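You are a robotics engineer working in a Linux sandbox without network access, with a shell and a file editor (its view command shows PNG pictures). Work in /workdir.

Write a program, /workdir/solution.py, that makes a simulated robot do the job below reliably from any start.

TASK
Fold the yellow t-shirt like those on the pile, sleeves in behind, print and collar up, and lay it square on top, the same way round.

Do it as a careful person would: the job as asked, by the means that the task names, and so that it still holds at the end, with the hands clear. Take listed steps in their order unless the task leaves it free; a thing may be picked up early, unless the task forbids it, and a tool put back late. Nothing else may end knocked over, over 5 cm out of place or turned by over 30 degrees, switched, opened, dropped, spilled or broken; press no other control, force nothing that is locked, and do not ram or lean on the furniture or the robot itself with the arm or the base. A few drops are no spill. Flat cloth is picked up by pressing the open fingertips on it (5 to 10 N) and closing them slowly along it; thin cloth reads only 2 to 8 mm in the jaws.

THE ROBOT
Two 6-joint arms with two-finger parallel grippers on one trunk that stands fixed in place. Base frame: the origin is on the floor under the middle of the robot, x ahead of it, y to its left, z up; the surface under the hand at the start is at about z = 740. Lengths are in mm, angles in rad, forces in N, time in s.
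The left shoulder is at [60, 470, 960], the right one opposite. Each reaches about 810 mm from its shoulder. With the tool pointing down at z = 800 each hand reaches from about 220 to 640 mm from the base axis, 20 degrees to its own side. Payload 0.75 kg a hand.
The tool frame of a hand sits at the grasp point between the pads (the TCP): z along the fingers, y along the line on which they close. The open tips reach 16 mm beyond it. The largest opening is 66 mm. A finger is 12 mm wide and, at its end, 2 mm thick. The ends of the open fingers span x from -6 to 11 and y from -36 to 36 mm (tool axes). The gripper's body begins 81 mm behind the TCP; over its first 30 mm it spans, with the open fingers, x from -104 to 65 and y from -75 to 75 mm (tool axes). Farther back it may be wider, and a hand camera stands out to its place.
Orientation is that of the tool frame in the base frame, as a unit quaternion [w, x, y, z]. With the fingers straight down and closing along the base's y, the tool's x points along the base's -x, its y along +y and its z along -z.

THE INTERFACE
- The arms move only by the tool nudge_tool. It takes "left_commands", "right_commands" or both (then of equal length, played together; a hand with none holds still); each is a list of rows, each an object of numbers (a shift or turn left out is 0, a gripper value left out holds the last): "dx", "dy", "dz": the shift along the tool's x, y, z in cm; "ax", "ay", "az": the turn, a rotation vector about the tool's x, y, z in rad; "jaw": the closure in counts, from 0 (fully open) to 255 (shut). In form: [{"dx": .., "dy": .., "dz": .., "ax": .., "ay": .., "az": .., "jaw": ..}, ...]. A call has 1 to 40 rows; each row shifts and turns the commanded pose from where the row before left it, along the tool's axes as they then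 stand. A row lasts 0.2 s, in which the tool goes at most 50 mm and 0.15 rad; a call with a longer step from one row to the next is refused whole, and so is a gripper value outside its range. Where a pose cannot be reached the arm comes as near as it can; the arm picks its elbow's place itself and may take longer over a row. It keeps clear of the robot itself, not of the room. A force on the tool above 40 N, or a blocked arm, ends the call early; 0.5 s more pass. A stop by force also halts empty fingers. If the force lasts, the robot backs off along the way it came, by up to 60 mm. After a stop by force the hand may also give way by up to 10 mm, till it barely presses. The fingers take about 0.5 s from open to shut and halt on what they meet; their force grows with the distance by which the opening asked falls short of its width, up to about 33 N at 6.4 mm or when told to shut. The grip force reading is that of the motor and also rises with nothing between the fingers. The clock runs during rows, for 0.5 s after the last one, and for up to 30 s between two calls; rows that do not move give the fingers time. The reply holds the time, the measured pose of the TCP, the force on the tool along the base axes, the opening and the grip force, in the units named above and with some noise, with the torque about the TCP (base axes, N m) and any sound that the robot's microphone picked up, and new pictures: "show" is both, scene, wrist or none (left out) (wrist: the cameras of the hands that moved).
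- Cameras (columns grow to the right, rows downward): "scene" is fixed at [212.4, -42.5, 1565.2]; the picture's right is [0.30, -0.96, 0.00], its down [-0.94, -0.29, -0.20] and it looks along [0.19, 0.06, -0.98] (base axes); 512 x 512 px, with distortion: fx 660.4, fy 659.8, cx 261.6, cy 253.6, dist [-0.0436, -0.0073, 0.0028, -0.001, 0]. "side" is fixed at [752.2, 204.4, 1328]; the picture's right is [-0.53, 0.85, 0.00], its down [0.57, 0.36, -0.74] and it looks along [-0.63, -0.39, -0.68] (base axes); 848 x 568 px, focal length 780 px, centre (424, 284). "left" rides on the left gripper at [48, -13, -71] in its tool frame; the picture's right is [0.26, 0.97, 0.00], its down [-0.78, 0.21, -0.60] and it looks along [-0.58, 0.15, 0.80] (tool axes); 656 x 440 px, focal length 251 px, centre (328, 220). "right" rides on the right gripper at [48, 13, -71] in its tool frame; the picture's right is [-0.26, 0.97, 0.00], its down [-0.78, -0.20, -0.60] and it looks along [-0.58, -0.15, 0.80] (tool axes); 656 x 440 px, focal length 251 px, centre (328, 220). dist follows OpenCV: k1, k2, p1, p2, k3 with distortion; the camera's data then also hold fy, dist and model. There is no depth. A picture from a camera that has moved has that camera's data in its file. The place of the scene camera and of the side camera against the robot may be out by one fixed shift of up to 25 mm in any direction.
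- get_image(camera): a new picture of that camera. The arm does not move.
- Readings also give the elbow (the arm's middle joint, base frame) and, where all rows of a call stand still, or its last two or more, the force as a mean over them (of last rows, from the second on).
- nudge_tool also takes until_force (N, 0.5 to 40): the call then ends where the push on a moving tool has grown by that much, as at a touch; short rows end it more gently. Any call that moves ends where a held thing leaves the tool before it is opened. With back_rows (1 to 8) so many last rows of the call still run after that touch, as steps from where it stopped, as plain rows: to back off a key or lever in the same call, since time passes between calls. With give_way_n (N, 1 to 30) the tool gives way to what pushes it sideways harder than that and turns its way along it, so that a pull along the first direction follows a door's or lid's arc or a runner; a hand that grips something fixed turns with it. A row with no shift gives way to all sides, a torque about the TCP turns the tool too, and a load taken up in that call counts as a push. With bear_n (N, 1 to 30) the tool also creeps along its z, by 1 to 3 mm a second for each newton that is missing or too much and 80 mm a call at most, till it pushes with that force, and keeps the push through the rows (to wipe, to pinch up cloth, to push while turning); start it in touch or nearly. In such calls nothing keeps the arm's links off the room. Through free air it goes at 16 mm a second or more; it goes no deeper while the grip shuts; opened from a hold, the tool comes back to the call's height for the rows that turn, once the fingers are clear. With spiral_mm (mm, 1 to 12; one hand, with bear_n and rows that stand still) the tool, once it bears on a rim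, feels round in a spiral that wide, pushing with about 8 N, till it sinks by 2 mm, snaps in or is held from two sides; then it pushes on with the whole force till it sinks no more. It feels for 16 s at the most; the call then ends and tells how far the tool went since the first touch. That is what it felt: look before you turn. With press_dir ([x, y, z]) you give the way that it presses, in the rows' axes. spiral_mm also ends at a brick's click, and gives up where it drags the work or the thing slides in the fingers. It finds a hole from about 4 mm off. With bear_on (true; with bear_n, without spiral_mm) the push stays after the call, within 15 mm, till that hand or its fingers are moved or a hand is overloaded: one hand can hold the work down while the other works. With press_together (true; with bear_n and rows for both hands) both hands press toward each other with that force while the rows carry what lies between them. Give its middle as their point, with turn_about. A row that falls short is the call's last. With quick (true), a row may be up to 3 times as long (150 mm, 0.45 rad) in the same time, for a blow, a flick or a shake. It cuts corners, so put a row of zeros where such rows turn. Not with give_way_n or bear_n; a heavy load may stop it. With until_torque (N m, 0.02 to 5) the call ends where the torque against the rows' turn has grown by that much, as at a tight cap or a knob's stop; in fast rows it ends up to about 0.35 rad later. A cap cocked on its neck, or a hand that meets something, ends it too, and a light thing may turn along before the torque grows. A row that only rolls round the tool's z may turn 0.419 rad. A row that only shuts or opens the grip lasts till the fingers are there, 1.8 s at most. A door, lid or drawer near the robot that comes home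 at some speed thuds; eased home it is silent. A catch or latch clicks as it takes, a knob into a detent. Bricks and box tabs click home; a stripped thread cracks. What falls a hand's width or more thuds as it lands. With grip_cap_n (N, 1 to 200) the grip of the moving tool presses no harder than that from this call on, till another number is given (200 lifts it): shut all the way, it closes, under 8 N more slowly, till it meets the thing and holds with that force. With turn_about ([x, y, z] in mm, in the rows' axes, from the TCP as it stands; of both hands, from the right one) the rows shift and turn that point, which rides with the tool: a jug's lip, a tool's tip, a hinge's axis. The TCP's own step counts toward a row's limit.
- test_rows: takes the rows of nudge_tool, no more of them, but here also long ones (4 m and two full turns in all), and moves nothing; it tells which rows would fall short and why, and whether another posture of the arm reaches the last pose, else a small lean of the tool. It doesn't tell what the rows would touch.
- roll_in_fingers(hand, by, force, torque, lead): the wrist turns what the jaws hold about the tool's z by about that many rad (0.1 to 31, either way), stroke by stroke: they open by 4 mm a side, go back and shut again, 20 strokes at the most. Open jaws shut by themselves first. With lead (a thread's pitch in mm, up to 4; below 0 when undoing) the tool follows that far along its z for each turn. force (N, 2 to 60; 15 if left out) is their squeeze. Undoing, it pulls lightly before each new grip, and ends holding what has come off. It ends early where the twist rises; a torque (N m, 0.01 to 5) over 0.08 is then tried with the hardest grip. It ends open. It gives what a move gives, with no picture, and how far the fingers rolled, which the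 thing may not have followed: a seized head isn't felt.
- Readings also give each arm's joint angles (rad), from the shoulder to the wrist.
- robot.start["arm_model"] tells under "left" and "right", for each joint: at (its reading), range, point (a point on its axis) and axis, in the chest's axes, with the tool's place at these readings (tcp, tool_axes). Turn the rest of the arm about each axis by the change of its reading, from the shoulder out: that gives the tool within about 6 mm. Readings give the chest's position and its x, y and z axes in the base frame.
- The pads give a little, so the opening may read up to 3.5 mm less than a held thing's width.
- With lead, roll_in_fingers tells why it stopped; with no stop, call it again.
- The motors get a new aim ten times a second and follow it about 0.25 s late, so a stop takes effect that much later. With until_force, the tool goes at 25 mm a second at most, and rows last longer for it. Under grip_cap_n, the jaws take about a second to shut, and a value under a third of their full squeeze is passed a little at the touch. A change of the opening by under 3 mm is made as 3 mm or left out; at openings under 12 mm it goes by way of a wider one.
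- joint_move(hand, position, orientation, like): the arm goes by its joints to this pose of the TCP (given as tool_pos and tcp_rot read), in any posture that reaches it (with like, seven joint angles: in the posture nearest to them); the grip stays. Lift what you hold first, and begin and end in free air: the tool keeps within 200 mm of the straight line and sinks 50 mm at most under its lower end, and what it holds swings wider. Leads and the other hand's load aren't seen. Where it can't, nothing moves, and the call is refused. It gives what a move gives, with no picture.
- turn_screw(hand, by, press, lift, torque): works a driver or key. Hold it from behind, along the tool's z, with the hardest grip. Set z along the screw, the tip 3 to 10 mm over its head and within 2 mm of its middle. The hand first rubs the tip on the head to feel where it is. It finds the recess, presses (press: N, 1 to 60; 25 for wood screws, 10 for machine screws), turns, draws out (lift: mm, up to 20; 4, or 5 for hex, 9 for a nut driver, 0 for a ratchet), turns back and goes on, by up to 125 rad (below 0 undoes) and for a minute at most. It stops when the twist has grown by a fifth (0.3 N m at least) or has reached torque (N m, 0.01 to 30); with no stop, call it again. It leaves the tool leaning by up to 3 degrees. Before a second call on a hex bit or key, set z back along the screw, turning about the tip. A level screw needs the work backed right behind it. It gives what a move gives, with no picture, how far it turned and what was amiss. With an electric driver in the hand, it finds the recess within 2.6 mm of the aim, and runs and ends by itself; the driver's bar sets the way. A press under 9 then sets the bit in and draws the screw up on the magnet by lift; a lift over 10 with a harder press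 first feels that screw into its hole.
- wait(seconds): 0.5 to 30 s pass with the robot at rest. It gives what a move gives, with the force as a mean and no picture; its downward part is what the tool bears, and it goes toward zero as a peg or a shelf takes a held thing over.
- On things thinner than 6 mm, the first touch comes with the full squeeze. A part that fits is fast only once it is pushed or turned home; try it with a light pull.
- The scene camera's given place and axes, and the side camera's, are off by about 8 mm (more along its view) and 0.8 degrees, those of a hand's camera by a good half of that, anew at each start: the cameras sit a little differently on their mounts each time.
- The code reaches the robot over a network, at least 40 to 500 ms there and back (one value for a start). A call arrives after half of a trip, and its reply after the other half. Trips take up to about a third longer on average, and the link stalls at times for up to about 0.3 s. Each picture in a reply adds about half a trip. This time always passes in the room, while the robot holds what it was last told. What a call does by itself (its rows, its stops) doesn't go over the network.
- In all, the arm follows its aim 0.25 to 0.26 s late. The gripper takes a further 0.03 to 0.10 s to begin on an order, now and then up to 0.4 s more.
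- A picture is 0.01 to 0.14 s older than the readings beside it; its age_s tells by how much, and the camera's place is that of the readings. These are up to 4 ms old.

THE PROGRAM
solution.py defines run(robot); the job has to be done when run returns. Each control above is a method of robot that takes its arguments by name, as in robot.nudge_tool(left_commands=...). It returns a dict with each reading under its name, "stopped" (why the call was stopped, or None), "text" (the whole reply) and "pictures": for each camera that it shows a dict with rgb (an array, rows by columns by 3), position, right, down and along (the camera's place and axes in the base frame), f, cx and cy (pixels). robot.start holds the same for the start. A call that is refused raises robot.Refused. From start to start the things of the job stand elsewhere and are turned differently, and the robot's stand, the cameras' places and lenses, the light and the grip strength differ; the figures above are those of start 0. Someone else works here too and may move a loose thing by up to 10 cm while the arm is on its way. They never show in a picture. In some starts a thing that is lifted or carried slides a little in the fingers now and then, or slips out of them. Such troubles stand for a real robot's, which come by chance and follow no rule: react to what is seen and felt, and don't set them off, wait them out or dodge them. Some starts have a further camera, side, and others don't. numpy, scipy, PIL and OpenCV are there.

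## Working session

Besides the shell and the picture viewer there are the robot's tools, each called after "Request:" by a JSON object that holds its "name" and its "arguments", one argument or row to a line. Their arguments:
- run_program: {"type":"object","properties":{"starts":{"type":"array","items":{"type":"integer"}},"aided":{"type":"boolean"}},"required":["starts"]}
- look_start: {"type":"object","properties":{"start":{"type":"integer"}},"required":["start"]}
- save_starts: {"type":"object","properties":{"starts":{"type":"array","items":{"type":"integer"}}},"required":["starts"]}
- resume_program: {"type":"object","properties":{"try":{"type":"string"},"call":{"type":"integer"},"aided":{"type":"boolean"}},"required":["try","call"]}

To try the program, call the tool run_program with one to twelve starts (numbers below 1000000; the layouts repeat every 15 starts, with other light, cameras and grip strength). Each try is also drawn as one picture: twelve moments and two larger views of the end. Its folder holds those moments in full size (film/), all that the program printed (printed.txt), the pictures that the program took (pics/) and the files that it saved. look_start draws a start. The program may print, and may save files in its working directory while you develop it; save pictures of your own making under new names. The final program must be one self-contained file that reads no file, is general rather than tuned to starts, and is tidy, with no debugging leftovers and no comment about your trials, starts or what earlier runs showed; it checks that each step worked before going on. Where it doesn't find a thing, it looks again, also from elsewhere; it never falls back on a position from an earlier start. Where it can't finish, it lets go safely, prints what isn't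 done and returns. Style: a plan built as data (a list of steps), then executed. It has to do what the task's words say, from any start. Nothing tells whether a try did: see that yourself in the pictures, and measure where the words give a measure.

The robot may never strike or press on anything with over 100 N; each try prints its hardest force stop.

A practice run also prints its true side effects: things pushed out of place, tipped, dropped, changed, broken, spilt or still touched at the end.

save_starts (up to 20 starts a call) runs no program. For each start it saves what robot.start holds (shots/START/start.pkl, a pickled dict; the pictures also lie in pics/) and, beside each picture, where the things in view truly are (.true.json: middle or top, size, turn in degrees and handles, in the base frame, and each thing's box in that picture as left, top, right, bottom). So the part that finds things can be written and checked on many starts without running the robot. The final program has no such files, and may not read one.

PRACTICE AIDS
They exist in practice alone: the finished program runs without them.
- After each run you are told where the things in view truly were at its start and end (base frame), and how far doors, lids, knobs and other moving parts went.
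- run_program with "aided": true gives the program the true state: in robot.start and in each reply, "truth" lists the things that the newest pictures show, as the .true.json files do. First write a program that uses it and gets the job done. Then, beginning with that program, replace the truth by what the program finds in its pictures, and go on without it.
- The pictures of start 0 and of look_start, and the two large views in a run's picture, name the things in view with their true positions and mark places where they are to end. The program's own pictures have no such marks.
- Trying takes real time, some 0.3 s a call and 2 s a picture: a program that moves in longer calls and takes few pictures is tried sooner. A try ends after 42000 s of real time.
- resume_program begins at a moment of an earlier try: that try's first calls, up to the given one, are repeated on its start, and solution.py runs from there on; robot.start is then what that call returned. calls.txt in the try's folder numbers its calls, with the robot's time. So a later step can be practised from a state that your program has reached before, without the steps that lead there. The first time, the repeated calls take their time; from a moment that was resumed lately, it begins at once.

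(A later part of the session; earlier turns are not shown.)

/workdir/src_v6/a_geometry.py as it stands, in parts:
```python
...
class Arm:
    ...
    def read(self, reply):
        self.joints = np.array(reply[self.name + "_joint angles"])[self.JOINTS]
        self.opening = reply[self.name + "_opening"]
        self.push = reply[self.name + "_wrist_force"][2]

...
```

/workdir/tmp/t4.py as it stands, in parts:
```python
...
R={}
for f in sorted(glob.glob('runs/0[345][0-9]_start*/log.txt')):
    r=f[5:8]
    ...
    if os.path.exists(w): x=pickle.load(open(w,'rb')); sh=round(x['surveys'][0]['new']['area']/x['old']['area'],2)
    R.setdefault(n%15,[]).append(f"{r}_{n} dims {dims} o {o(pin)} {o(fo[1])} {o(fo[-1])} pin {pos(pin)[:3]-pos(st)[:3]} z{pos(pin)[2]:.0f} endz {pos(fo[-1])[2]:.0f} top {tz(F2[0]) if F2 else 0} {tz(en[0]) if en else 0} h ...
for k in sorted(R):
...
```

```bash
cd /workdir && for r in 041_start450 053_start548 053_start547; do echo == $r; head -1 runs/$r/log.txt | cut -c1-200; awk '/STEP end/{p=1} p{print} /let_go/{if(p)exit}' runs/$r/log.txt | cut -c1-200 | grep -v "  patch\|  box\|pile_in\|  fit" | head -24; ls runs/$r | tr '\n' ' '; done
```

```text
== 041_start450
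0 {}
STEP end
end local [0.6 0. ] 0.0
#255 t=383 w=4479 press>settle>move r [394.4  15.3 767.8 -89.   10.    0.5] e[2.4 7.5 4.8] Fz1.8 o65.9
#256 t=385 w=4494 press>settle>move r [390.1   5.4 756.8 -89.4   9.9  -0.4] e[ 0.8  5.6 -1.5] Fz0.3 o65.9
#257 t=386 w=4511 press>settle>move r [391.    4.1 755.6 -89.    9.7  -0.3] e[-0.2  2.  -8.8] Fz-2.1 o65.9
#258 t=388 w=4525 press>settle>move r [392.5  10.5 771.2 -89.4  10.4   0.9] e[ 0.3  4.8 -0.7] Fz0.1 o65.9
#259 t=389 w=4530 press>shift>move r [392.4  10.2 760.8 -89.3  10.4   0.7] e[ 0.2  4.5 -0.1] Fz0.7 o65.9
#260 t=390 w=4542 pinch>press>hold r [392.2   9.5 751.8 -89.3  10.3   0.5] e[-3.   3.6  7. ] Fz3.1 o65.9
#261 t=392 w=4566 pinch>press>hold r [392.9  10.5 749.2 -89.3  10.3   0.4] e[-2.7  4.6  7. ] Fz10.0 o65.9
#262 t=395 w=4628 lay_on_pile>grab>pinch r [417.4  18.3 750.1 -89.4  10.8   1.6] e[-2.1 12.2  7. ] Fz6.4 o5.3
#263 t=397 w=4660 follow>follow>move r [427.3   5.6 784.2 -86.7  16.   -0.1] e[ -2.2   2.3 -18.8] Fz-3.4 o5.1
#264 t=398 w=4691 follow>follow>move r [435.9   5.2 846.2 -80.   14.3   1.1] e[ -1.8  -1.1 -22.7] Fz-3.4 o5.1
#265 t=401 w=4746 follow>follow>move r [442.5 -76.4 980.2 -42.2   1.4   1.8] e[  2.1   3.9 -17.6] Fz-3.9 o5.1
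#266 t=403 w=4768 follow>follow>move r [ 435.2 -149.  1006.7  -25.1   -1.    -0.2] e[  2.7   6.3 -13.1] Fz1.8 o5.1
#267 t=406 w=4845 follow>follow>move r [ 428.2 -419.  1003.8   36.7   -1.     0.6] e[  0.9   5.  -11.5] Fz1.3 o5.1
#268 t=409 w=4904 follow>follow>move r [ 542.2 -453.3 1014.3   98.    -0.9    1. ] e[-2.1  4.4 -9.4] Fz-3.8 o5.1
#269 t=410 w=4919 follow>follow>move r [ 544.8 -453.2 1012.1   98.1   -0.9    1. ] e[-2.4  3.9 -9.5] Fz-4.5 o5.1
#271 t=411 w=4948 follow>follow>move r [ 549.  -420.7 1005.2   98.5   -0.3    1. ] e[ 1.4  0.9 -6.5] Fz1.1 o5.1
#272 t=412 w=4963 follow>follow>move r [ 546.1 -418.5  995.6   98.3   -1.2    0.9] e[  2.3   0.1 -13.1] Fz1.0 o5.1
#273 t=414 w=4997 follow>follow>move r [ 503.3 -420.5  933.3   98.2   -1.3    0.8] e[  2.5   3.8 -12.2] Fz-0.6 o5.1
#274 t=416 w=5038 follow>follow>move r [ 429.2 -431.2  890.1   98.6   -0.9    0.9] e[ 0.7  8.1 -9.2] Fz-1.4 o5.1
#275 t=417 w=5072 follow>follow>move r [ 358.6 -445.9  844.1   98.5   -0.7    0.8] e[ 0.5  9.  -6.8] Fz-1.8 o5.1
#276 t=419 w=5110 follow>follow>move r [ 308.6 -454.4  816.8   98.5    0.3    1. ] e[ 4.2  9.9 -4.1] Fz0.3 o5.1
#277 t=420 w=5145 follow>follow>move r [ 343.8 -451.8  812.8   98.4   -0.7    0.9] e[-5.3  5.7 -4.3] Fz6.9 o5.1
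calls.txt end.pkl film.png half.pkl log.txt mid.pkl printed.txt s01_turned.jpg s02_foldA.jpg s03_slid.jpg s04_foldB.jpg s05_back.jpg s06_half.jpg s07_end.jpg s08_mid.jpg s09_low.jpg solution.py == 053_start548
8 {}
STEP end
end local [-0.1  0. ] 0.0
#245 t=397 w=8609 press>settle>move r [398.5  10.6 765.5 -91.2  10.3   0.2] e[1.5 6.6 2.5] Fz1.7 o66.0
#246 t=399 w=8626 press>settle>move r [395.5   2.8 759.7 -92.2   9.7  -0.7] e[ 0.1  5.6 -0.8] Fz0.6 o66.0
#247 t=401 w=8642 press>settle>move r [396.7   4.8 764.8 -92.1  10.2  -0.3] e[-0.2  6.4  1. ] Fz1.1 o66.0
#248 t=402 w=8647 press>shift>move r [397.4   5.  754.2 -92.   10.3  -0.3] e[0.5 6.6 1.4] Fz1.3 o66.0
#249 t=403 w=8667 pinch>press>hold r [396.8   4.5 746.2 -92.   10.2  -0.4] e[-2.5  6.2  7. ] Fz6.5 o66.0
#250 t=406 w=8717 lay_on_pile>grab>pinch r [420.3   8.8 746.3 -92.1  10.5   0.2] e[-3.  11.3  7. ] Fz8.7 o6.2
#251 t=408 w=8752 follow>follow>move r [421.9  -2.9 783.  -92.2  12.4  -1.2] e[  3.6  -0.6 -16.3] Fz-2.6 o5.2
#252 t=410 w=8780 follow>follow>move r [393.6   8.6 843.  -92.3   9.5  -2.1] e[  1.9  -1.6 -19.6] Fz-3.1 o5.2
#253 t=412 w=8812 follow>follow>move r [336.4  13.5 921.  -92.2   3.5  -2. ] e[  3.    0.2 -19.9] Fz-4.3 o5.2
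#254 t=414 w=8839 follow>follow>move r [322.4 -28.3 983.4 -82.7   0.1  -0.8] e[  1.7   4.9 -12.8] Fz0.5 o5.2
#255 t=416 w=8879 follow>follow>move r [ 363.5 -160.4 1005.2  -42.9   -0.3   -0.5] e[ 0.7  3.9 -9.4] Fz1.0 o5.2
#256 t=420 w=8938 follow>follow>move r [ 429.8 -275.1 1003.2   32.6   -0.6    0.3] e[ 0.5  4.1 -8.2] Fz0.0 o5.2
#257 t=423 w=8999 follow>follow>move r [ 607.9 -310.7 1013.8  107.4   16.3    6. ] e[-2.4  3.7 -6.3] Fz-4.1 o5.2
#258 t=424 w=9014 follow>follow>move r [ 610.9 -309.9 1011.4  107.7   16.4    6.1] e[-2.3  4.1 -6.9] Fz-3.0 o5.2
#260 t=426 w=9054 follow>follow>move r [ 670.7 -311.2 1009.9  107.5   27.6    9. ] e[-2.5  3.2 -9. ] Fz-3.4 o5.2
#261 t=428 w=9074 follow>follow>move r [ 671.8 -310.5 1013.5  107.5   28.     9.3] e[-1.5  3.  -7.4] Fz-4.2 o5.2
#263 t=430 w=9115 follow>follow>move r [ 615.4 -236.6 1001.1  108.1   21.1    8.1] e[  3.1   1.8 -18.2] Fz0.0 o5.2
#264 t=431 w=9129 follow>follow>move r [ 610.3 -237.9 1008.2  107.9   20.8    7.9] e[  2.5  -0.8 -21.9] Fz-3.5 o5.2
#266 t=433 w=9154 follow>follow>move r [ 607.4 -271.5 1018.9  107.8   17.     6. ] e[-0.9  3.  -5. ] Fz-4.5 o5.2
#267 t=434 w=9167 follow>follow>move r [ 611.6 -274.6 1001.2  107.7   16.8    6. ] e[-0.2  3.7 -5.7] Fz2.6 o5.2
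#268 t=436 w=9200 follow>follow>move r [ 569.8 -288.3  934.7  108.    -0.1    0.6] e[-0.9  4.1 -3.3] Fz-2.7 o5.2
#269 t=438 w=9229 follow>follow>move r [ 502.5 -311.1  878.2  107.8   -1.     0.3] e[  0.5   4.5 -12. ] Fz-1.6 o5.2
calls.txt end.pkl film.png half.pkl log.txt mid.pkl neat.pkl printed.txt s01_turned.jpg s02_foldA.jpg s03_slid.jpg s04_foldB.jpg s05_back.jpg s06_half.jpg s07_end.jpg s08_mid.jpg s09_neat.jpg s10_low.jpg s11_neat.jpg s12_low.jpg solution.py == 053_start547
7 {}
STEP end
end local [-1.8 -0. ] 0.0
#239 t=317 w=8412 press>settle>move r [397.9   7.8 763.4 -88.7  10.6   0.4] e[1.7 3.3 0.4] Fz2.3 o66.0
#240 t=319 w=8427 press>settle>move r [396.7   5.8 762.8 -88.9   9.8  -0. ] e[2.2 4.6 0.2] Fz1.9 o66.0
#241 t=320 w=8435 press>shift>move r [396.7   5.7 753.1 -89.    9.9   0.1] e[2.2 4.5 1.4] Fz2.0 o66.0
#242 t=321 w=8453 pinch>press>hold r [396.3   5.  746.3 -88.9   9.8  -0.1] e[-0.2  3.8  7. ] Fz5.7 o66.0
#243 t=322 w=8470 pinch>press>hold r [396.1   4.7 745.4 -88.9   9.7  -0.2] e[-0.5  3.5  7. ] Fz8.7 o66.0
#244 t=325 w=8523 lay_on_pile>grab>pinch r [420.5   9.2 746.8 -88.9  10.    0.6] e[0.1 7.5 7. ] Fz9.9 o9.2
#245 t=327 w=8559 follow>follow>move r [413.2  -1.5 777.7 -89.1  10.2  -1.6] e[ -2.2  -3.1 -22.1] Fz-4.3 o9.2
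#246 t=328 w=8593 follow>follow>move r [401.8   7.2 845.  -89.7   9.3  -2. ] e[  4.1  -4.5 -23.9] Fz-3.6 o9.2
#247 t=330 w=8632 follow>follow>move r [335.6   9.7 924.5 -89.5   1.9  -2.1] e[  4.1  -2.2 -21.2] Fz-4.4 o9.2
#248 t=332 w=8671 follow>follow>move r [324.8 -32.4 984.4 -79.9   0.2  -1.2] e[  2.4   3.3 -13.5] Fz1.6 o8.9
#249 t=334 w=8738 follow>follow>move r [ 371.6 -163.9 1001.8  -39.9   -0.4   -0.9] e[ -0.2   1.3 -10.6] Fz1.7 o8.9
#250 t=338 w=8842 follow>follow>move r [ 429.7 -423.3 1001.    12.9   -0.5    0.4] e[-0.5  0.5 -8.4] Fz1.9 o8.6
#251 t=340 w=8899 follow>follow>move r [ 474.2 -455.3 1011.7   66.    -0.4    0.5] e[-5.4  2.7 -5.5] Fz-3.2 o8.6
#252 t=341 w=8924 follow>follow>move r [ 478.4 -457.7 1008.8   66.1   -0.6    0.5] e[-6.1  2.5 -5.5] Fz-3.1 o8.6
#254 t=342 w=8962 follow>follow>move r [ 483.2 -425.5 1002.7   66.2    0.1    0.7] e[-2.  -0.5 -1.7] Fz1.0 o8.6
#255 t=343 w=8982 follow>follow>move r [ 480.3 -422.8  994.9   66.1   -0.4    0.5] e[-0.8 -0.8 -5.7] Fz0.0 o8.6
#256 t=345 w=9022 follow>follow>move r [ 441.8 -405.9  928.8   66.2   -0.8    0.3] e[ 0.2 -0.2 -7.1] Fz-0.9 o8.6
#257 t=346 w=9077 follow>follow>move r [ 375.5 -378.7  888.8   66.1   -0.4    0.2] e[ 0.2  0.  -5.2] Fz-1.4 o8.6
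#258 t=348 w=9128 follow>follow>move r [ 312.  -349.6  846.    66.2    0.     0.2] e[ 2.2  1.8 -2.9] Fz-1.3 o8.6
#259 t=349 w=9173 follow>follow>move r [ 265.  -330.7  817.8   66.     0.7    0.4] e[ 6.5  1.9 -2.1] Fz1.7 o8.6
#260 t=350 w=9214 follow>follow>move r [ 294.2 -345.7  815.8   66.6    0.2    0.5] e[-5.2  6.  -2.3] Fz5.2 o8.6
#261 t=351 w=9236 follow>follow>move r [ 306.  -349.9  816.1   66.6    0.3    0.5] e[-5.1  5.7 -2.2] Fz5.1 o8.6
calls.txt end.pkl film.png half.pkl log.txt mid.pkl printed.txt s01_turned.jpg s02_foldA.jpg s03_slid.jpg s04_foldB.jpg s05_back.jpg s06_half.jpg s07_end.jpg s08_mid.jpg s09_low.jpg solution.py 
```

```bash
cd /workdir && cat > tmp/t5.py <<'EOF'
import glob,re
for f in sorted(glob.glob('runs/0*_start*/log.txt')):
    r=int(f[5:8])
    if not 13<=r<=38: continue
    L=open(f).read().split('\n'); P=[i for i,l in enumerate(L) if l.startswith('#') and ('pinch' in l.split(' r ')[0].split('>')[-1] or 'close' in l) and ' l [' not in l]
    if not P: print(f[5:-8],L[0][:150],'-'); continue
    i=P[-1]; os=[l.split(' o')[-1] for l in L[i:i+14] if l.startswith('#')]
    print(f[5:-8].replace('start',''),L[0][:130].replace("'",""),os[0],os[min(4,len(os)-1)])
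EOF
python3 tmp/t5.py | cut -c1-170 | head -150
```

```text
013_start0 {'pos': 0.6, 'twist': 65, 'sweep': 20, 'h': 8, 'tilt': 30, 'hsweep': 20, 'hopen': 32, 'lift': 'plain', 'lay': 45, 'ltilt': 45, 'fopen': 46, 'fsweep':  -
013_start1 {'pos': 0.7, 'twist': 65, 'sweep': 0, 'h': 8, 'tilt': 30, 'hsweep': 0, 'hopen': 32, 'lift': 'plain', 'lay': 45, 'ltilt': 20, 'fopen': 46, 'fsweep': 0} -
013_start10 {'pos': 0.75, 'twist': 65, 'sweep': 20, 'h': 8, 'tilt': 30, 'hsweep': 28, 'hopen': 32, 'lift': 'plain', 'lay': 0, 'ltilt': 20, 'fopen': 60, 'fsweep':  -
013_start11 {'pos': 0.6, 'twist': 65, 'sweep': 20, 'h': 14, 'tilt': 30, 'hsweep': 20, 'hopen': 28, 'lift': 'roll', 'lay': 70, 'ltilt': 30, 'fopen': 40, 'fsweep':  -
013_start14 {'pos': 0.5, 'twist': 65, 'sweep': 20, 'h': 8, 'tilt': 30, 'hsweep': 12, 'hopen': 32, 'lift': 'plain', 'lay': 70, 'ltilt': 45, 'fopen': 52, 'fsweep':  -
013_start2 {'pos': 0.6, 'twist': 40, 'sweep': 20, 'h': 8, 'tilt': 30, 'hsweep': 20, 'hopen': 32, 'lift': 'roll', 'lay': 45, 'ltilt': 45, 'fopen': 46, 'fsweep': 2 -
013_start3 {'pos': 0.7, 'twist': 65, 'sweep': 20, 'h': 12, 'tilt': 30, 'hsweep': 20, 'hopen': 38, 'lift': 'roll', 'lay': 45, 'ltilt': 20, 'fopen': 60, 'fsweep':  -
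013_start4 {'pos': 0.6, 'twist': 65, 'sweep': 0, 'h': 8, 'tilt': 30, 'hsweep': 0, 'hopen': 38, 'lift': 'plain', 'lay': 110, 'ltilt': 45, 'fopen': 46, 'fsweep': 0 -
013_start5 {'pos': 0.6, 'twist': 65, 'sweep': 28, 'h': 10, 'tilt': 20, 'hsweep': 28, 'hopen': 32, 'lift': 'roll', 'lay': 110, 'ltilt': 45, 'fopen': 46, 'fsweep': -
013_start6 {'pos': 0.7, 'twist': 40, 'sweep': 20, 'h': 8, 'tilt': 30, 'hsweep': 20, 'hopen': 32, 'lift': 'plain', 'lay': 45, 'ltilt': 60, 'fopen': 60, 'fsweep':  -
013_start8 {'pos': 0.7, 'twist': 65, 'sweep': 20, 'h': 6, 'tilt': 30, 'hsweep': 20, 'hopen': 32, 'lift': 'roll', 'lay': 0, 'ltilt': 45, 'fopen': 46, 'fsweep': 0} -
013_start9 {'pos': 0.6, 'twist': 65, 'sweep': 12, 'h': 8, 'tilt': 30, 'hsweep': 12, 'hopen': 32, 'lift': 'plain', 'lay': 0, 'ltilt': 45, 'fopen': 46, 'fsweep': 2 -
014_0 {pos: 0.8, twist: 65, h: 10, hsweep: 12, fout: 8, scoop: 0, fdip: 10, ltilt: 20, d: 40, f: 25, fsweep: 25,  6.3 5.0
014_1 {pos: 0.85, twist: 65, h: 10, hsweep: 12, fout: 8, scoop: 14, fdip: 10, ltilt: 20, d: 40, f: 25, fsweep: 30, 7.3 6.9
014_10 {pos: 0.8, twist: 65, h: 10, hsweep: 12, fout: 6, scoop: 26, fdip: 10, ltilt: 0, d: 55, f: 35, fsweep: 35,  7.6 7.1
014_11 {pos: 0.8, twist: 40, h: 14, hsweep: 12, fout: 8, scoop: 14, fdip: 6, ltilt: 30, d: 40, f: 35, fsweep: 30,  9.3 8.7
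014_14 {pos: 0.85, twist: 20, h: 10, hsweep: 12, fout: 6, scoop: 26, fdip: 6, ltilt: 30, d: 30, f: 20, fsweep: 35,  8.6 8.4
014_2 {pos: 0.8, twist: 40, h: 10, hsweep: 12, fout: 6, scoop: 26, fdip: 10, ltilt: 20, d: 40, f: 25, fsweep: 35,  7.8 7.3
014_3 {pos: 0.85, twist: 40, h: 14, hsweep: 0, fout: 8, scoop: 14, fdip: 10, ltilt: 45, d: 40, f: 25, fsweep: 30,  6.2 4.8
014_4 {pos: 0.8, twist: 65, h: 14, hsweep: 0, fout: 8, scoop: 14, fdip: 10, ltilt: 0, d: 40, f: 25, fsweep: 30, s 7.6 7.3
014_5 {pos: 0.8, twist: 20, h: 10, hsweep: 12, fout: 6, scoop: 26, fdip: 16, ltilt: 45, d: 40, f: 25, fsweep: 35,  4.7 4.7
014_6 {pos: 0.85, twist: 65, h: 10, hsweep: 20, fout: 8, scoop: 14, fdip: 16, ltilt: 20, d: 55, f: 35, fsweep: 30, 7.0 6.6
014_8 {pos: 0.8, twist: 65, h: 6, hsweep: 20, fout: 8, scoop: 14, fdip: 10, ltilt: 20, d: 25, f: 10, fsweep: 30,  8.4 8.1
014_9 {pos: 0.9, twist: 65, h: 10, hsweep: 12, fout: 8, scoop: 0, fdip: 16, ltilt: 45, d: 55, f: 35, fsweep: 25,  8.3 7.8
015_4 4 {fout: 6, fdip: 10, scoop: 22, d: 25, o: 25, stay: 1, rise: 0} 7.8 7.3
016_10 10 {side: 1, scoop: 10} 8.3 8.2
016_11 11 {beyond: 0, d: 10, sag: 22} 8.4 7.8
016_12 12 {slip: (foldB, right, 6)} 6.7 6.0
016_13 13 {slip: (foldA, left, 7)} 7.7 7.0
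016_14 14 {beyond: 10, d: 10, sag: 22} 7.3 6.8
016_3 3 {side: 1} 8.7 8.5
016_4 4 {beyond: 0} 8.7 8.1
016_5 5 {beyond: 0} 7.4 7.0
016_6 6 {beyond: 30, push: 8} 7.0 7.0
016_7 7 {} 7.8 7.3
016_8 8 {beyond: 30, push: 8} 7.6 7.0
016_9 9 {side: 1} 8.6 8.2
018_105 0 {beyond: 0} 7.5 7.2
018_106 1 {beyond: 10} 7.4 6.9
018_107 2 {beyond: 20} 8.5 8.2
018_108 14 {beyond: 20} 7.4 7.1
018_109 4 {beyond: 10} 8.4 7.6
018_111 6 {beyond: 20} 8.1 7.6
018_112 7 {beyond: 0} 8.5 8.2
018_114 9 {beyond: 10} 8.1 7.2
018_115 10 {beyond: 20} 8.6 8.4
018_116 11 {beyond: 0} 8.1 7.8
018_117 12 {beyond: 10} 8.2 7.8
018_119 14 {beyond: 20} 7.9 7.3
019_108 {beyond: 20, air: [(20, 0), (40, 0), (0, 0)]} 7.1 6.5
020_108 {v: -6, tail: [-32, 8]} 7.1 7.1
021_108 {v: -6, tail: [0, 28, -5, 10]} 7.4 6.8
022_108 {v: -6, tail: [-20, 8], d: 50, dip: 28} 7.1 6.8
023_108 {v: -6, tail: [-20, 6], scoop: 12, sweep: 22} 7.1 6.8
024_108 {v: -6, tail: [-20, 8], op: 46, sweep: 22, pats: [(40, 62, 90, 50, 20), (40, -62, 90, 50, 20)]} 7.8 4.7
025_108 {v: -6, tail: [-20, 8], op: 36, sweep: 14, d: 45, dip: 26, pats: [(130, 0, 90, 66, 22)]} 4.7 4.7
026_108 {v: -6, tail: [-32, 8], strokes: [[((125, 0), (0, 0), 66, 40, 34)], [((120, 5), (5, 85), 20, 36, 30), ((120, -5), (5, -85),  7.1 6.8
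027_210 0 {z: (40, 33), wide: True} 6.8 6.2
027_211 1 {z: (36, 30), wide: True} 6.6 6.2
027_212 2 {z: (40, 33), wide: False} 7.4 6.7
027_213 14 {} 7.8 7.4
027_214 4 {z: (40, 33), wide: True} 7.0 6.8
027_215 5 {z: (36, 30), wide: True} 7.2 6.4
027_216 6 {z: (40, 33), wide: False} 7.9 7.2
027_217 7 {z: (36, 30), wide: False} 6.7 6.4
027_219 9 {z: (40, 33), wide: True} 8.4 7.7
027_221 11 {z: (36, 30), wide: True} 7.6 7.2
027_222 12 {z: (40, 33), wide: False} 8.0 7.6
027_223 13 {z: (36, 30), wide: False} 7.6 7.2
028_start221 {'groups': [[((95, -25), (15, 100), 52, 44)], [((105, 0), (195, 80), 38, 26)], [((55, -5), (15, 95), 38, 30)]]} -
029_start216 {'groups': [[((95, -25), (15, 100), 52, 44)], [((105, 0), (195, 80), 38, 26)], [((55, -5), (15, 95), 38, 30)]]} -
030_start216 {'groups': [[((160, 0), 90, 20, 20)], [((160, -25), 90, 20, 20), ((160, 25), 90, 20, 20)], [((110, -25), 90, 20, 22), ((110, 25), 90, 20, 22)], [((50, -
031_300 0 {op: 32, beyond: 30} 7.8 7.4
031_301 1 {op: 40, beyond: 30} 7.8 7.5
031_302 2 {op: 32, beyond: 20} 8.8 8.4
031_304 4 {op: 40, beyond: 20} 8.7 8.1
031_305 5 {op: 32, beyond: 30} 6.6 6.2
031_306 6 {op: 40, beyond: 30} 8.6 8.2
031_307 7 {op: 32, beyond: 20} 8.6 8.2
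031_308 8 {op: 40, beyond: 20} 7.6 7.0
031_309 9 {op: 32, beyond: 30} 8.7 8.1
031_310 10 {op: 40, beyond: 30} 8.1 7.5
031_311 11 {op: 32, beyond: 20} 8.1 7.5
031_312 12 {op: 40, beyond: 20} 7.6 7.2
032_315 0 {kind: 2, beyond: 38} 7.4 7.0
032_316 1 {kind: 0, beyond: 30} 9.0 8.2
032_317 2 {kind: 1, beyond: 38} 7.2 6.8
032_318 3 {kind: 0, beyond: 38} 9.2 8.5
032_319 4 {kind: 2, beyond: 30} 7.8 7.1
032_start321 6 {'kind': 0, 'beyond': 38} -
032_322 7 {kind: 1, beyond: 30} 7.2 6.8
032_323 8 {kind: 2, beyond: 38} 8.3 7.8
032_325 10 {kind: 0, beyond: 30} 9.0 8.3
032_326 11 {kind: 1, beyond: 38} 7.3 6.8
032_327 12 {kind: 2, beyond: 30} 6.8 6.8
032_328 13 {kind: 1, beyond: 30} 7.6 7.2
033_330 0 {} 7.8 7.3
033_331 1 {} 7.5 6.8
033_332 2 {} 6.9 6.6
033_334 4 {} 8.1 7.7
033_335 5 {} 8.9 8.1
033_336 6 {} 8.4 8.0
033_337 7 {} 8.8 8.2
033_339 9 {} 6.9 6.5
033_340 10 {} 7.0 6.7
033_341 11 {} 7.9 7.6
033_342 12 {} 7.2 6.8
033_344 14 {} 8.4 8.1
034_345 0 {} 7.0 6.8
034_346 1 {} 7.6 7.3
034_347 2 {} 8.6 8.2
034_348 14 {} 8.4 8.2
034_349 4 {} 7.3 6.7
034_350 5 {} 7.1 6.4
034_351 6 {} 8.1 7.8
034_353 8 {} 7.8 7.3
034_355 10 {} 8.1 7.6
034_357 12 {} 7.0 6.7
034_358 13 {} 8.0 7.7
034_359 14 {} 8.0 7.7
035_360 0 {taper: 7} 8.4 8.0
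035_start361 1 {'taper': 13} -
035_362 2 {taper: 7} 6.8 6.6
035_364 4 {taper: 13} 4.9 4.6
035_365 5 {taper: 7} 6.7 6.1
035_366 6 {taper: 13} 6.6 6.2
035_367 7 {taper: 7} 8.5 7.4
035_368 8 {taper: 13} 8.3 7.6
035_369 9 {taper: 7} 7.0 6.5
035_370 10 {taper: 13} 6.1 4.9
035_371 11 {taper: 7} 6.9 6.3
035_372 12 {taper: 13} 6.7 6.3
037_406 036_406 {eye: 1, snap: 78, tilt: 45} 7.0 6.4
038_408 036_408 {eye: 1, snap: 78, tilt: 45} 7.8 7.5
```

```bash
cd /workdir && cat dev/v35.py; for r in 033_start330 034_start345 036_start406 039_start420 040_start435 041_start450 042_start465; do echo "=== $r"; grep -n "FOLD_LINE =\|^SWINGS\|FAR: {\|hem_course(strip\|half = max\|fold = Grip\|Grip(packet\|Grip(strip\|16 \* unit(course\|short" runs/$r/solution.py | cut -c1-210; done
```

```text
VARIANTS={k:dict(taper=13 if i%2 else 7) for i,k in enumerate([0,1,2,4,5,6,7,8,9,10,11,12,13,3])}
def setup(v):
    t=v.get('taper',7)
    for side in SWINGS:
        s=SWINGS[side]['right']; SWINGS[side]['right']=s._replace(short=s.short-2*t,drift=s.drift-0.45*t)
=== 033_start330
219:    def shortfall(self, hand_pose):
228:        if not self.shortfall(hand_pose):
232:        return min(options, key=lambda option: 0.6 * option[0] + self.shortfall(option[1]))[1]
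783:FOLD_LINE = 92.0  # the sides are folded in this far from the shirt's middle line
788:# How each hand folds its part: how far short of the mirrored place it ends, how high, its twist,
790:Swing = namedtuple("Swing", "short rise twist drift")
791:SWINGS = {NEAR: {"left": Swing(63, 6, -65, 0), "right": Swing(13, 6, 0, 10)},
792:          FAR: {"left": Swing(51, 16, 65, 0), "right": Swing(18, 6, 0, 2)}}
828:    """How a hanging shirt is laid on the pile, as (distance short of its place, height). Its end
1033:                swings[hand] = swings[hand]._replace(short=14, twist=0)
1038:        for hand, (short, rise, twist, drift) in swings.items():
1039:            span = 2 * (side * frame.local(grips[hand].edge)[1] - FOLD_LINE) - short
1062:        half = max((strip.width - strip.flare) / 2 - 20, 66)
1063:        grips = {hand: Grip(strip.frame.world((0, side * half)), strip.frame.yaw, 10, 37, 8, -90 * side, lean=24)
1073:                    for k, (distance, height) in enumerate(hem_course(strip.length - 200))]
1077:        body.let_go({hand: 16 * unit(course.yaw) for hand in HANDS})
1101:        fold = Grip(packet.frame.origin, packet.frame.yaw, 6, OPEN, 10, -90, scoop=24)
=== 034_start345
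219:    def shortfall(self, hand_pose):
228:        if not self.shortfall(hand_pose):
232:        return min(options, key=lambda option: 0.6 * option[0] + self.shortfall(option[1]))[1]
784:FOLD_LINE = 92.0  # the sides are folded in this far from the shirt's middle line
789:# How each hand folds its part: how far short of the mirrored place it ends, how high, its twist,
791:Swing = namedtuple("Swing", "short rise twist drift")
792:SWINGS = {NEAR: {"left": Swing(63, 6, -65, 0), "right": Swing(13, 6, 0, 10)},
793:          FAR: {"left": Swing(51, 16, 65, 0), "right": Swing(18, 6, 0, 2)}}
830:    """How a hanging shirt is laid on the pile, as (distance short of its place, height). Its end
1035:                swings[hand] = swings[hand]._replace(short=14, twist=0)
1040:        for hand, (short, rise, twist, drift) in swings.items():
1041:            span = 2 * (side * frame.local(grips[hand].edge)[1] - FOLD_LINE) - short
1064:        half = max((strip.width - strip.flare) / 2 - 20, 66)
1065:        grips = {hand: Grip(strip.frame.world((0, side * half)), strip.frame.yaw, 10, 37, 8, -90 * side, lean=24)
1075:                    for k, (distance, height) in enumerate(hem_course(strip.length - 200))]
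1079:        body.let_go({hand: 16 * unit(course.yaw) for hand in HANDS})
1103:        fold = Grip(packet.frame.world((0, -7)), packet.frame.yaw, 6, OPEN, 10, -90, scoop=24)
=== 036_start406
219:    def shortfall(self, hand_pose):
228:        if not self.shortfall(hand_pose):
232:        return min(options, key=lambda option: 0.6 * option[0] + self.shortfall(option[1]))[1]
784:FOLD_LINE = 92.0  # the sides are folded in this far from the shirt's middle line
789:# How each hand folds its part: how far short of the mirrored place it ends, how high, its twist,
791:Swing = namedtuple("Swing", "short rise twist drift")
792:SWINGS = {NEAR: {"left": Swing(63, 6, -65, 0), "right": Swing(13, 6, 0, 10)},
793:          FAR: {"left": Swing(51, 16, 65, 0), "right": Swing(18, 6, 0, 2)}}
830:    """How a hanging shirt is laid on the pile, as (distance short of its place, height). Its end
1037:                swings[hand] = swings[hand]._replace(short=14, twist=0)
1042:        for hand, (short, rise, twist, drift) in swings.items():
1043:            span = 2 * (side * frame.local(grips[hand].edge)[1] - FOLD_LINE) - short
1066:        half = max((strip.width - strip.flare) / 2 - 20, 66)
1067:        grips = {hand: Grip(strip.frame.world((0, side * half)), strip.frame.yaw, 10, 37, 8, -90 * side, lean=24)
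1077:                    for k, (distance, height) in enumerate(hem_course(strip.length - 200))]
1081:        body.let_go({hand: 16 * unit(course.yaw) for hand in HANDS})
1105:        fold = Grip(packet.frame.world((0, -7)), packet.frame.yaw, 6, OPEN, 10, -90, scoop=24)
=== 039_start420
219:    def shortfall(self, hand_pose):
228:        if not self.shortfall(hand_pose):
232:        return min(options, key=lambda option: 0.6 * option[0] + self.shortfall(option[1]))[1]
784:FOLD_LINE = 92.0  # the sides are folded in this far from the shirt's middle line
789:# How each hand folds its part: how far short of the mirrored place it ends, how high, its twist,
791:Swing = namedtuple("Swing", "short rise twist drift")
792:SWINGS = {NEAR: {"left": Swing(63, 6, -65, 0), "right": Swing(13, 6, 0, 10)},
793:          FAR: {"left": Swing(51, 16, 65, 0), "right": Swing(18, 6, 0, 2)}}
830:    """How a hanging shirt is laid on the pile, as (distance short of its place, height). Its end
1037:                swings[hand] = swings[hand]._replace(short=14, twist=0)
1042:        for hand, (short, rise, twist, drift) in swings.items():
1043:            span = 2 * (side * frame.local(grips[hand].edge)[1] - FOLD_LINE) - short
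1066:        half = max((strip.width - strip.flare) / 2 - 20, 66)
1067:        grips = {hand: Grip(strip.frame.world((0, side * half)), strip.frame.yaw, 10, 37, 8, -90 * side, lean=24)
1077:                    for k, (distance, height) in enumerate(hem_course(strip.length - 200))]
1081:        body.let_go({hand: 16 * unit(course.yaw) for hand in HANDS})
1105:        fold = Grip(packet.frame.world((0, -7)), packet.frame.yaw, 6, OPEN, 10, -90, scoop=24)
1351:    self.grab({'right':Grip(packet.frame.world((0,-7)),packet.frame.yaw,6,OPEN,10,-90,scoop=24)},CLOTH+6.5,at_corner=False)
=== 040_start435
219:    def shortfall(self, hand_pose):
228:        if not self.shortfall(hand_pose):
232:        return min(options, key=lambda option: 0.6 * option[0] + self.shortfall(option[1]))[1]
786:FOLD_LINE = 92.0  # the sides are folded in this far from the shirt's middle line
791:# How each hand folds its part: how far short of the mirrored place it ends, how high, its twist,
793:Swing = namedtuple("Swing", "short rise twist drift")
794:SWINGS = {NEAR: {"left": Swing(63, 6, -65, 0), "right": Swing(13, 6, 0, 10)},
795:          FAR: {"left": Swing(51, 16, 65, 0), "right": Swing(18, 6, 0, 2)}}
834:    """How a hanging shirt is laid on the pile, as (distance short of its place, height). Its end
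1041:                swings[hand] = swings[hand]._replace(short=14, twist=0)
1046:        for hand, (short, rise, twist, drift) in swings.items():
1047:            span = 2 * (side * frame.local(grips[hand].edge)[1] - FOLD_LINE) - short
1070:        half = max((strip.width - strip.flare) / 2 - 20, 66)
1071:        grips = {hand: Grip(strip.frame.world((0, side * half)), strip.frame.yaw, 10, 37, 8, -90 * side, lean=24)
1081:                    for k, (distance, height) in enumerate(hem_course(strip.length - 200))]
1085:        body.let_go({hand: 16 * unit(course.yaw) for hand in HANDS})
1109:        fold = Grip(packet.frame.world((0, -7)), packet.frame.yaw, 6, OPEN, 10, -90, scoop=24)
=== 041_start450
219:    def shortfall(self, hand_pose):
228:        if not self.shortfall(hand_pose):
232:        return min(options, key=lambda option: 0.6 * option[0] + self.shortfall(option[1]))[1]
786:FOLD_LINE = 92.0  # the sides are folded in this far from the shirt's middle line
791:# How each hand folds its part: how far short of the mirrored place it ends, how high, its twist,
793:Swing = namedtuple("Swing", "short rise twist drift")
794:SWINGS = {NEAR: {"left": Swing(63, 6, -65, 0), "right": Swing(0, 6, 0, 12)},
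795:          FAR: {"left": Swing(51, 16, 65, 0), "right": Swing(13, 6, 0, 2)}}
833:    """How a hanging shirt is laid on the pile, as (distance short of its place, height). Its end
1039:                swings[hand] = swings[hand]._replace(short=14, twist=0)
1044:        for hand, (short, rise, twist, drift) in swings.items():
1045:            span = 2 * (side * frame.local(grips[hand].edge)[1] - FOLD_LINE) - short
1068:        half = max((strip.width - strip.flare) / 2 - 20, 66)
1069:        grips = {hand: Grip(strip.frame.world((0, side * half)), strip.frame.yaw, 10, 37, 8, -90 * side, lean=24)
1079:                    for k, (distance, height) in enumerate(hem_course(strip.length - 200))]
1083:        body.let_go({hand: 16 * unit(course.yaw) for hand in HANDS})
1107:        fold = Grip(packet.frame.world((0, -4)), packet.frame.yaw, 6, OPEN, 10, -90, scoop=24)
=== 042_start465
219:    def shortfall(self, hand_pose):
228:        if not self.shortfall(hand_pose):
232:        return min(options, key=lambda option: 0.6 * option[0] + self.shortfall(option[1]))[1]
786:FOLD_LINE = 92.0  # the sides are folded in this far from the shirt's middle line
791:# How each hand folds its part: how far short of the mirrored place it ends, how high, its twist,
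793:Swing = namedtuple("Swing", "short rise twist drift")
794:SWINGS = {NEAR: {"left": Swing(63, 6, -65, 0), "right": Swing(0, 6, 0, 12)},
795:          FAR: {"left": Swing(51, 16, 65, 0), "right": Swing(13, 6, 0, 2)}}
833:    """How a hanging shirt is laid on the pile, as (distance short of its place, height). Its end
1039:                swings[hand] = swings[hand]._replace(short=14, twist=0)
1044:        for hand, (short, rise, twist, drift) in swings.items():
1045:            span = 2 * (side * frame.local(grips[hand].edge)[1] - FOLD_LINE) - short
1068:        half = max((strip.width - strip.flare) / 2 - 20, 66)
1069:        grips = {hand: Grip(strip.frame.world((0, side * half)), strip.frame.yaw, 10, 37, 8, -90 * side, lean=24)
1079:                    for k, (distance, height) in enumerate(hem_course(strip.length - 200))]
1083:        body.let_go({hand: 16 * unit(course.yaw) for hand in HANDS})
1107:        fold = Grip(packet.frame.world((0, -4)), packet.frame.yaw, 6, OPEN, 10, -90, scoop=24)
```

```bash
cd /workdir && sed -i "s/if r not in(.*): continue/if r not in('027','031','032','033','034','035'): continue/; s/runs\/0\[345\]/runs\/0[2345]/; s/R.setdefault(n%15/R.setdefault(r/" tmp/t4.py && python3 tmp/t4.py | cut -c1-170
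```

```text
layout 027
   027_210 dims ['222.8', '189.4', '9.5'] o 6.8 6.5 6.0 pin [ 21.   3. -17.] z747 endz 812 top 861 865 hemv [ 36. -82.] hemu [198. 213.] neck [220.   1.] shown None
   027_211 dims ['225.4', '198.8', '8.3'] o 6.6 6.6 6.2 pin [ 24.   5. -17.] z745 endz 816 top 871 854 hemv [ 22. -19.] hemu [176. 190.] neck [199.   2.] shown None
   027_212 dims ['223.7', '192.3', '-7.1'] o 7.4 7.0 6.4 pin [ 24.   2. -21.] z747 endz 813 top 862 847 hemv [ 50. -73.] hemu [213. 186.] neck [203.  10.] shown None
   027_213 dims ['220.4', '190.8', '14.6'] o 7.8 7.8 7.0 pin [ 27.   3. -21.] z747 endz 817 top 863 852 hemv [ 29. -51.] hemu [205. 186.] neck [204. -19.] shown None
   027_214 dims ['222.6', '190.6', '12.9'] o 7.0 6.8 6.6 pin [ 24.   3. -17.] z746 endz 813 top 861 853 hemv [ 16. -78.] hemu [203. 182.] neck [208. -18.] shown None
   027_215 dims ['225.6', '189.7', '12.1'] o 7.2 6.8 6.4 pin [ 26.   7. -11.] z745 endz 813 top 863 852 hemv [ 45. -68.] hemu [204. 188.] neck [216.   7.] shown None
   027_216 dims ['224.8', '195.3', '12.6'] o 7.9 7.2 6.8 pin [ 24.   6. -18.] z746 endz 813 top 860 846 hemv [ 35. -66.] hemu [196. 202.] neck [214. -22.] shown None
   027_217 dims ['227.7', '191.7', '-14.5'] o 6.7 6.4 6.2 pin [ 25.   7. -21.] z747 endz 817 top 870 857 hemv [  64. -107.] hemu [213. 191.] neck [202. -12.] shown None
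   027_219 dims ['227.3', '189.2', '3.5'] o 8.4 8.0 7.3 pin [ 23.   4. -14.] z747 endz 813 top 866 855 hemv [ 34. -41.] hemu [173. 185.] neck [199. -10.] shown None
   027_221 dims ['228.', '190.5', '25.1'] o 7.6 7.3 7.0 pin [ 26.   6. -21.] z746 endz 813 top 858 869 hemv [ 32. -80.] hemu [207. 188.] neck [199.  -5.] shown None
   027_222 dims ['222.8', '191.', '3.8'] o 8.0 7.8 6.7 pin [ 22.   5. -20.] z743 endz 813 top 862 842 hemv [ 52. -58.] hemu [201. 189.] neck [208.  -0.] shown None
   027_223 dims ['224.3', '192.8', '10.6'] o 7.6 7.6 6.8 pin [ 24.   6. -17.] z747 endz 812 top 862 859 hemv [ 53. -42.] hemu [207. 204.] neck [217.  -0.] shown None
layout 031
   031_300 dims ['223.3', '191.4', '4.9'] o 7.8 7.6 7.0 pin [ 23.   7. -15.] z748 endz 812 top 868 848 hemv [ 33. -22.] hemu [207. 205.] neck [222.   3.] shown None
   031_301 dims ['218.8', '186.9', '7.8'] o 7.8 7.5 7.3 pin [ 25.   5. -20.] z744 endz 816 top 874 850 hemv [ 37. -40.] hemu [203. 195.] neck [203.  -5.] shown None
   031_302 dims ['221.1', '186.7', '15.5'] o 8.8 8.8 8.0 pin [ 26.   4. -22.] z748 endz 812 top 871 847 hemv [ 39. -48.] hemu [212. 183.] neck [219.   2.] shown None
   031_304 dims ['226.3', '190.3', '6.1'] o 8.7 8.4 7.8 pin [ 21.   3. -13.] z748 endz 814 top 858 857 hemv [ 43. -49.] hemu [215. 214.] neck [201. -12.] shown None
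   031_305 dims ['225.', '188.9', '1.7'] o 6.6 6.6 5.1 pin [ 26.   7. -14.] z747 endz 813 top 864 864 hemv [ 67. -19.] hemu [202. 181.] neck [220.   6.] shown None
   031_306 dims ['225.9', '197.3', '3.'] o 8.6 8.2 7.9 pin [ 28.   5. -16.] z747 endz 816 top 861 850 hemv [ 63. -59.] hemu [209. 210.] neck [198.  10.] shown None
   031_307 dims ['222.8', '189.3', '-2.'] o 8.6 8.4 8.0 pin [ 25.   5. -17.] z748 endz 816 top 867 846 hemv [ 63. -12.] hemu [201. 208.] neck [206.  17.] shown None
   031_308 dims ['220.', '193.5', '15.8'] o 7.6 7.3 6.8 pin [ 24.   5. -13.] z748 endz 815 top 869 848 hemv [ 42. -44.] hemu [211. 220.] neck [196.  -2.] shown None
   031_309 dims ['224.7', '184.9', '8.6'] o 8.7 8.3 7.5 pin [ 24.   6. -19.] z746 endz 813 top 865 846 hemv [ 51. -36.] hemu [210. 190.] neck [205.  -0.] shown None
   031_310 dims ['226.1', '194.4', '23.2'] o 8.1 7.8 7.2 pin [ 21.   4. -16.] z746 endz 814 top 863 847 hemv [ 51. -28.] hemu [219. 214.] neck [211.   1.] shown None
   031_311 dims ['231.3', '193.3', '10.2'] o 8.1 7.8 7.4 pin [ 22.   3. -19.] z746 endz 813 top 863 845 hemv [ 65. -79.] hemu [211. 189.] neck [213.  -1.] shown None
   031_312 dims ['218.', '193.3', '13.2'] o 7.6 7.5 6.8 pin [ 24.   6. -13.] z744 endz 814 top 861 850 hemv [46. -6.] hemu [210. 215.] neck [206.   4.] shown None
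layout 032
   032_315 dims ['224.2', '193.4', '15.'] o 7.4 7.0 6.7 pin [ 22.   5. -18.] z747 endz 813 top 865 851 hemv [ 24. -49.] hemu [176. 188.] neck [209.   5.] shown None
   032_316 dims ['219.9', '190.3', '12.6'] o 9.0 8.6 7.8 pin [ 22.   4. -15.] z746 endz 816 top 873 857 hemv [ 45. -10.] hemu [182. 197.] neck [198.   9.] shown None
   032_317 dims ['221.6', '194.', '16.2'] o 7.2 7.0 6.5 pin [ 23.   4. -12.] z749 endz 812 top 864 852 hemv [ 31. -56.] hemu [215. 191.] neck [205.  -2.] shown None
   032_318 dims ['222.7', '177.9', '22.7'] o 9.2 8.9 8.1 pin [ 24.   5. -13.] z749 endz 814 top 861 852 hemv [ 48. -25.] hemu [193. 179.] neck [195. -13.] shown None
   032_319 dims ['221.5', '190.1', '13.2'] o 7.8 7.5 7.1 pin [ 23.   4. -19.] z748 endz 814 top 855 849 hemv [  4. -30.] hemu [219. 194.] neck [203. -15.] shown None
   032_322 dims ['220.', '185.1', '3.4'] o 7.2 6.8 6.5 pin [ 21.   6. -21.] z746 endz 814 top 857 863 hemv [ 68. -30.] hemu [196. 198.] neck [210.   3.] shown None
   032_323 dims ['220.2', '194.3', '23.5'] o 8.3 8.1 6.8 pin [ 22.   6. -19.] z747 endz 814 top 860 843 hemv [34. -4.] hemu [192. 185.] neck [204.   8.] shown None
   032_325 dims ['218.8', '191.4', '11.3'] o 9.0 8.6 7.7 pin [ 24.   7. -14.] z748 endz 814 top 860 855 hemv [ 37. -47.] hemu [195. 211.] neck [217.  -8.] shown None
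   032_326 dims ['225.2', '191.1', '0.1'] o 7.3 7.0 6.6 pin [ 23.   5. -17.] z747 endz 814 top 866 843 hemv [ 71. -76.] hemu [196. 193.] neck [204. -10.] shown None
   032_327 dims ['215.5', '189.3', '8.1'] o 6.8 6.8 6.8 pin [ 22.   5. -14.] z746 endz 816 top 862 872 hemv [  5. -30.] hemu [208. 200.] neck [197.  -2.] shown None
   032_328 dims ['222.8', '189.1', '15.5'] o 7.6 7.2 6.8 pin [ 24.   7. -18.] z745 endz 812 top 863 855 hemv [ 44. -55.] hemu [208. 210.] neck [217.  16.] shown None
layout 033
   033_330 dims ['218.7', '189.8', '15.5'] o 7.8 7.6 6.7 pin [ 26.   7. -20.] z747 endz 813 top 860 851 hemv [113.  -7.] hemu [199. 210.] neck [221.  33.] shown None
   033_331 dims ['220.1', '181.', '-2.1'] o 7.5 7.3 6.6 pin [ 23.   3. -18.] z746 endz 817 top 862 848 hemv [ 34. -45.] hemu [192. 197.] neck [198. -13.] shown None
   033_332 dims ['223.8', '194.3', '0.8'] o 6.9 6.6 6.6 pin [ 26.   6. -17.] z748 endz 814 top 868 864 hemv [ 42. -62.] hemu [202. 180.] neck [209.   4.] shown None
   033_334 dims ['223.2', '190.1', '7.3'] o 8.1 7.9 7.0 pin [ 23.   5. -17.] z747 endz 813 top 863 844 hemv [ 44. -36.] hemu [204. 212.] neck [212.  15.] shown None
   033_335 dims ['223.8', '187.8', '11.5'] o 8.9 8.1 7.8 pin [ 21.   4. -21.] z745 endz 812 top 873 862 hemv [ 33. -32.] hemu [180. 189.] neck [214.  21.] shown None
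   033_336 dims ['218.5', '182.8', '-13.3'] o 8.4 8.4 7.3 pin [ 26.   6. -20.] z747 endz 814 top 871 848 hemv [ 31. -49.] hemu [199. 173.] neck [207.   0.] shown None
   033_337 dims ['216.6', '188.4', '8.3'] o 8.8 8.5 7.8 pin [ 26.   5. -14.] z747 endz 813 top 856 854 hemv [ 28. -60.] hemu [205. 201.] neck [213.  -2.] shown None
   033_339 dims ['221.4', '180.8', '-7.2'] o 6.9 6.7 5.5 pin [ 23.   6. -17.] z748 endz 812 top 857 850 hemv [ 35. -65.] hemu [205. 172.] neck [199.  -9.] shown None
   033_340 dims ['218.6', '191.4', '17.5'] o 7.0 6.7 6.7 pin [ 26.   7. -15.] z748 endz 813 top 861 859 hemv [ 68. -71.] hemu [232. 211.] neck [214. -17.] shown None
   033_341 dims ['227.3', '189.6', '-5.3'] o 7.9 7.7 7.4 pin [ 23.   5. -12.] z750 endz 813 top 861 847 hemv [ 52. -52.] hemu [221. 203.] neck [194. -10.] shown None
   033_342 dims ['226.7', '191.9', '16.3'] o 7.2 6.8 6.4 pin [ 23.   4. -20.] z744 endz 813 top 858 855 hemv [ 59. -44.] hemu [232. 197.] neck [212.  -9.] shown None
   033_344 dims ['220.3', '193.2', '14.3'] o 8.4 8.1 7.5 pin [ 23.   3. -14.] z748 endz 814 top 860 857 hemv [ 48. -93.] hemu [202. 201.] neck [200.  -8.] shown None
layout 034
   034_345 dims ['212.7', '186.3', '22.6'] o 7.0 6.8 6.5 pin [ 24.   6. -14.] z748 endz 813 top 866 876 hemv [ 59. -11.] hemu [206. 211.] neck [209.  21.] shown None
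   034_346 dims ['219.1', '190.', '13.2'] o 7.6 7.5 7.2 pin [ 25.   3. -15.] z746 endz 816 top 868 847 hemv [ 56. -41.] hemu [192. 183.] neck [200.   3.] shown None
   034_347 dims ['222.8', '191.9', '19.6'] o 8.6 8.6 8.2 pin [ 24.   4. -15.] z749 endz 812 top 862 851 hemv [ 49. -43.] hemu [210. 213.] neck [214.  -6.] shown None
   034_348 dims ['227.', '193.3', '3.5'] o 8.4 8.4 7.8 pin [ 26.   3. -21.] z749 endz 817 top 871 866 hemv [ 27. -42.] hemu [200. 207.] neck [199.  -6.] shown None
   034_349 dims ['216.4', '198.4', '4.8'] o 7.3 7.1 6.5 pin [ 21.   6. -16.] z746 endz 812 top 863 850 hemv [ 61. -71.] hemu [216. 215.] neck [211.  -8.] shown None
   034_350 dims ['223.8', '191.8', '14.9'] o 7.1 6.7 6.2 pin [ 24.   8. -18.] z746 endz 813 top 873 857 hemv [ 38. -98.] hemu [209. 208.] neck [212.  -0.] shown None
   034_351 dims ['218.1', '180.8', '10.7'] o 8.1 8.1 7.6 pin [ 24.   5. -26.] z747 endz 816 top 861 844 hemv [ 28. -33.] hemu [212. 207.] neck [220.  -5.] shown None
   034_353 dims ['214.8', '193.4', '10.7'] o 7.8 7.3 7.2 pin [ 21.   4. -17.] z747 endz 814 top 866 859 hemv [ 36. -92.] hemu [207. 209.] neck [198.  -8.] shown None
   034_355 dims ['220.4', '185.1', '0.1'] o 8.1 7.7 7.4 pin [ 25.   4. -18.] z747 endz 813 top 862 849 hemv [ 48. -58.] hemu [208. 221.] neck [208.   4.] shown None
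   034_357 dims ['222.2', '189.4', '13.9'] o 7.0 6.8 6.6 pin [ 23.   4. -15.] z747 endz 813 top 871 855 hemv [ 29. -56.] hemu [194. 183.] neck [201.  11.] shown None
   034_358 dims ['218.3', '190.1', '13.3'] o 8.0 8.0 7.7 pin [ 25.   5. -18.] z746 endz 814 top 863 846 hemv [ 81. -42.] hemu [216. 211.] neck [206.   5.] shown None
   034_359 dims ['223.2', '190.3', '-3.7'] o 8.0 8.0 7.0 pin [ 26.   7. -13.] z749 endz 814 top 871 844 hemv [ 78. -33.] hemu [201. 200.] neck [211.   4.] shown None
layout 035
   035_360 dims ['223.3', '191.9', '1.2'] o 8.4 8.0 7.7 pin [ 25.   3. -15.] z747 endz 814 top 865 850 hemv [ 51. -37.] hemu [218. 216.] neck [208.   5.] shown None
   035_362 dims ['229.7', '192.9', '24.8'] o 6.8 6.8 6.5 pin [ 24.   6. -17.] z747 endz 813 top 859 848 hemv [ 43. -24.] hemu [200. 199.] neck [212.  23.] shown None
   035_364 dims ['229.2', '187.2', '20.2'] o 4.9 4.8 4.0 pin [ 22.   4. -20.] z744 endz 813 top 863 850 hemv [27. -1.] hemu [180. 180.] neck [204.   3.] shown None
   035_365 dims ['228.1', '185.2', '13.6'] o 6.7 6.4 5.8 pin [ 27.   6. -22.] z746 endz 814 top 864 841 hemv [ 33. -57.] hemu [188. 197.] neck [214. -13.] shown None
   035_366 dims ['229.3', '183.8', '20.7'] o 6.6 6.6 5.1 pin [ 23.   4. -21.] z746 endz 813 top 868 852 hemv [ 19. -22.] hemu [194. 189.] neck [222.  -2.] shown None
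   035_367 dims ['220.8', '191.6', '5.9'] o 8.5 7.4 7.0 pin [ 23.   4. -18.] z746 endz 816 top 869 875 hemv [41. -6.] hemu [188. 216.] neck [216.  21.] shown None
   035_368 dims ['221.3', '184.1', '26.6'] o 8.3 8.1 6.7 pin [ 21.   5. -16.] z747 endz 814 top 868 844 hemv [ 57. -28.] hemu [192. 191.] neck [207.  12.] shown None
   035_369 dims ['230.4', '187.2', '8.8'] o 7.0 6.6 6.1 pin [ 21.   6. -14.] z745 endz 812 top 861 849 hemv [ 20. -49.] hemu [183. 175.] neck [215.  10.] shown None
   035_370 dims ['226.5', '191.6', '17.1'] o 6.1 5.2 4.6 pin [ 25.   5. -17.] z746 endz 813 top 862 844 hemv [ 52. -25.] hemu [197. 192.] neck [223.  18.] shown None
   035_371 dims ['228.7', '186.1', '20.9'] o 6.9 6.6 5.1 pin [ 24.   7. -16.] z747 endz 815 top 858 844 hemv [ 39. -37.] hemu [175. 188.] neck [207.   7.] shown None
   035_372 dims ['233.', '188.4', '29.3'] o 6.7 6.5 6.1 pin [ 19.   4. -20.] z742 endz 812 top 854 846 hemv [42. -7.] hemu [186. 186.] neck [217.  12.] shown None
```

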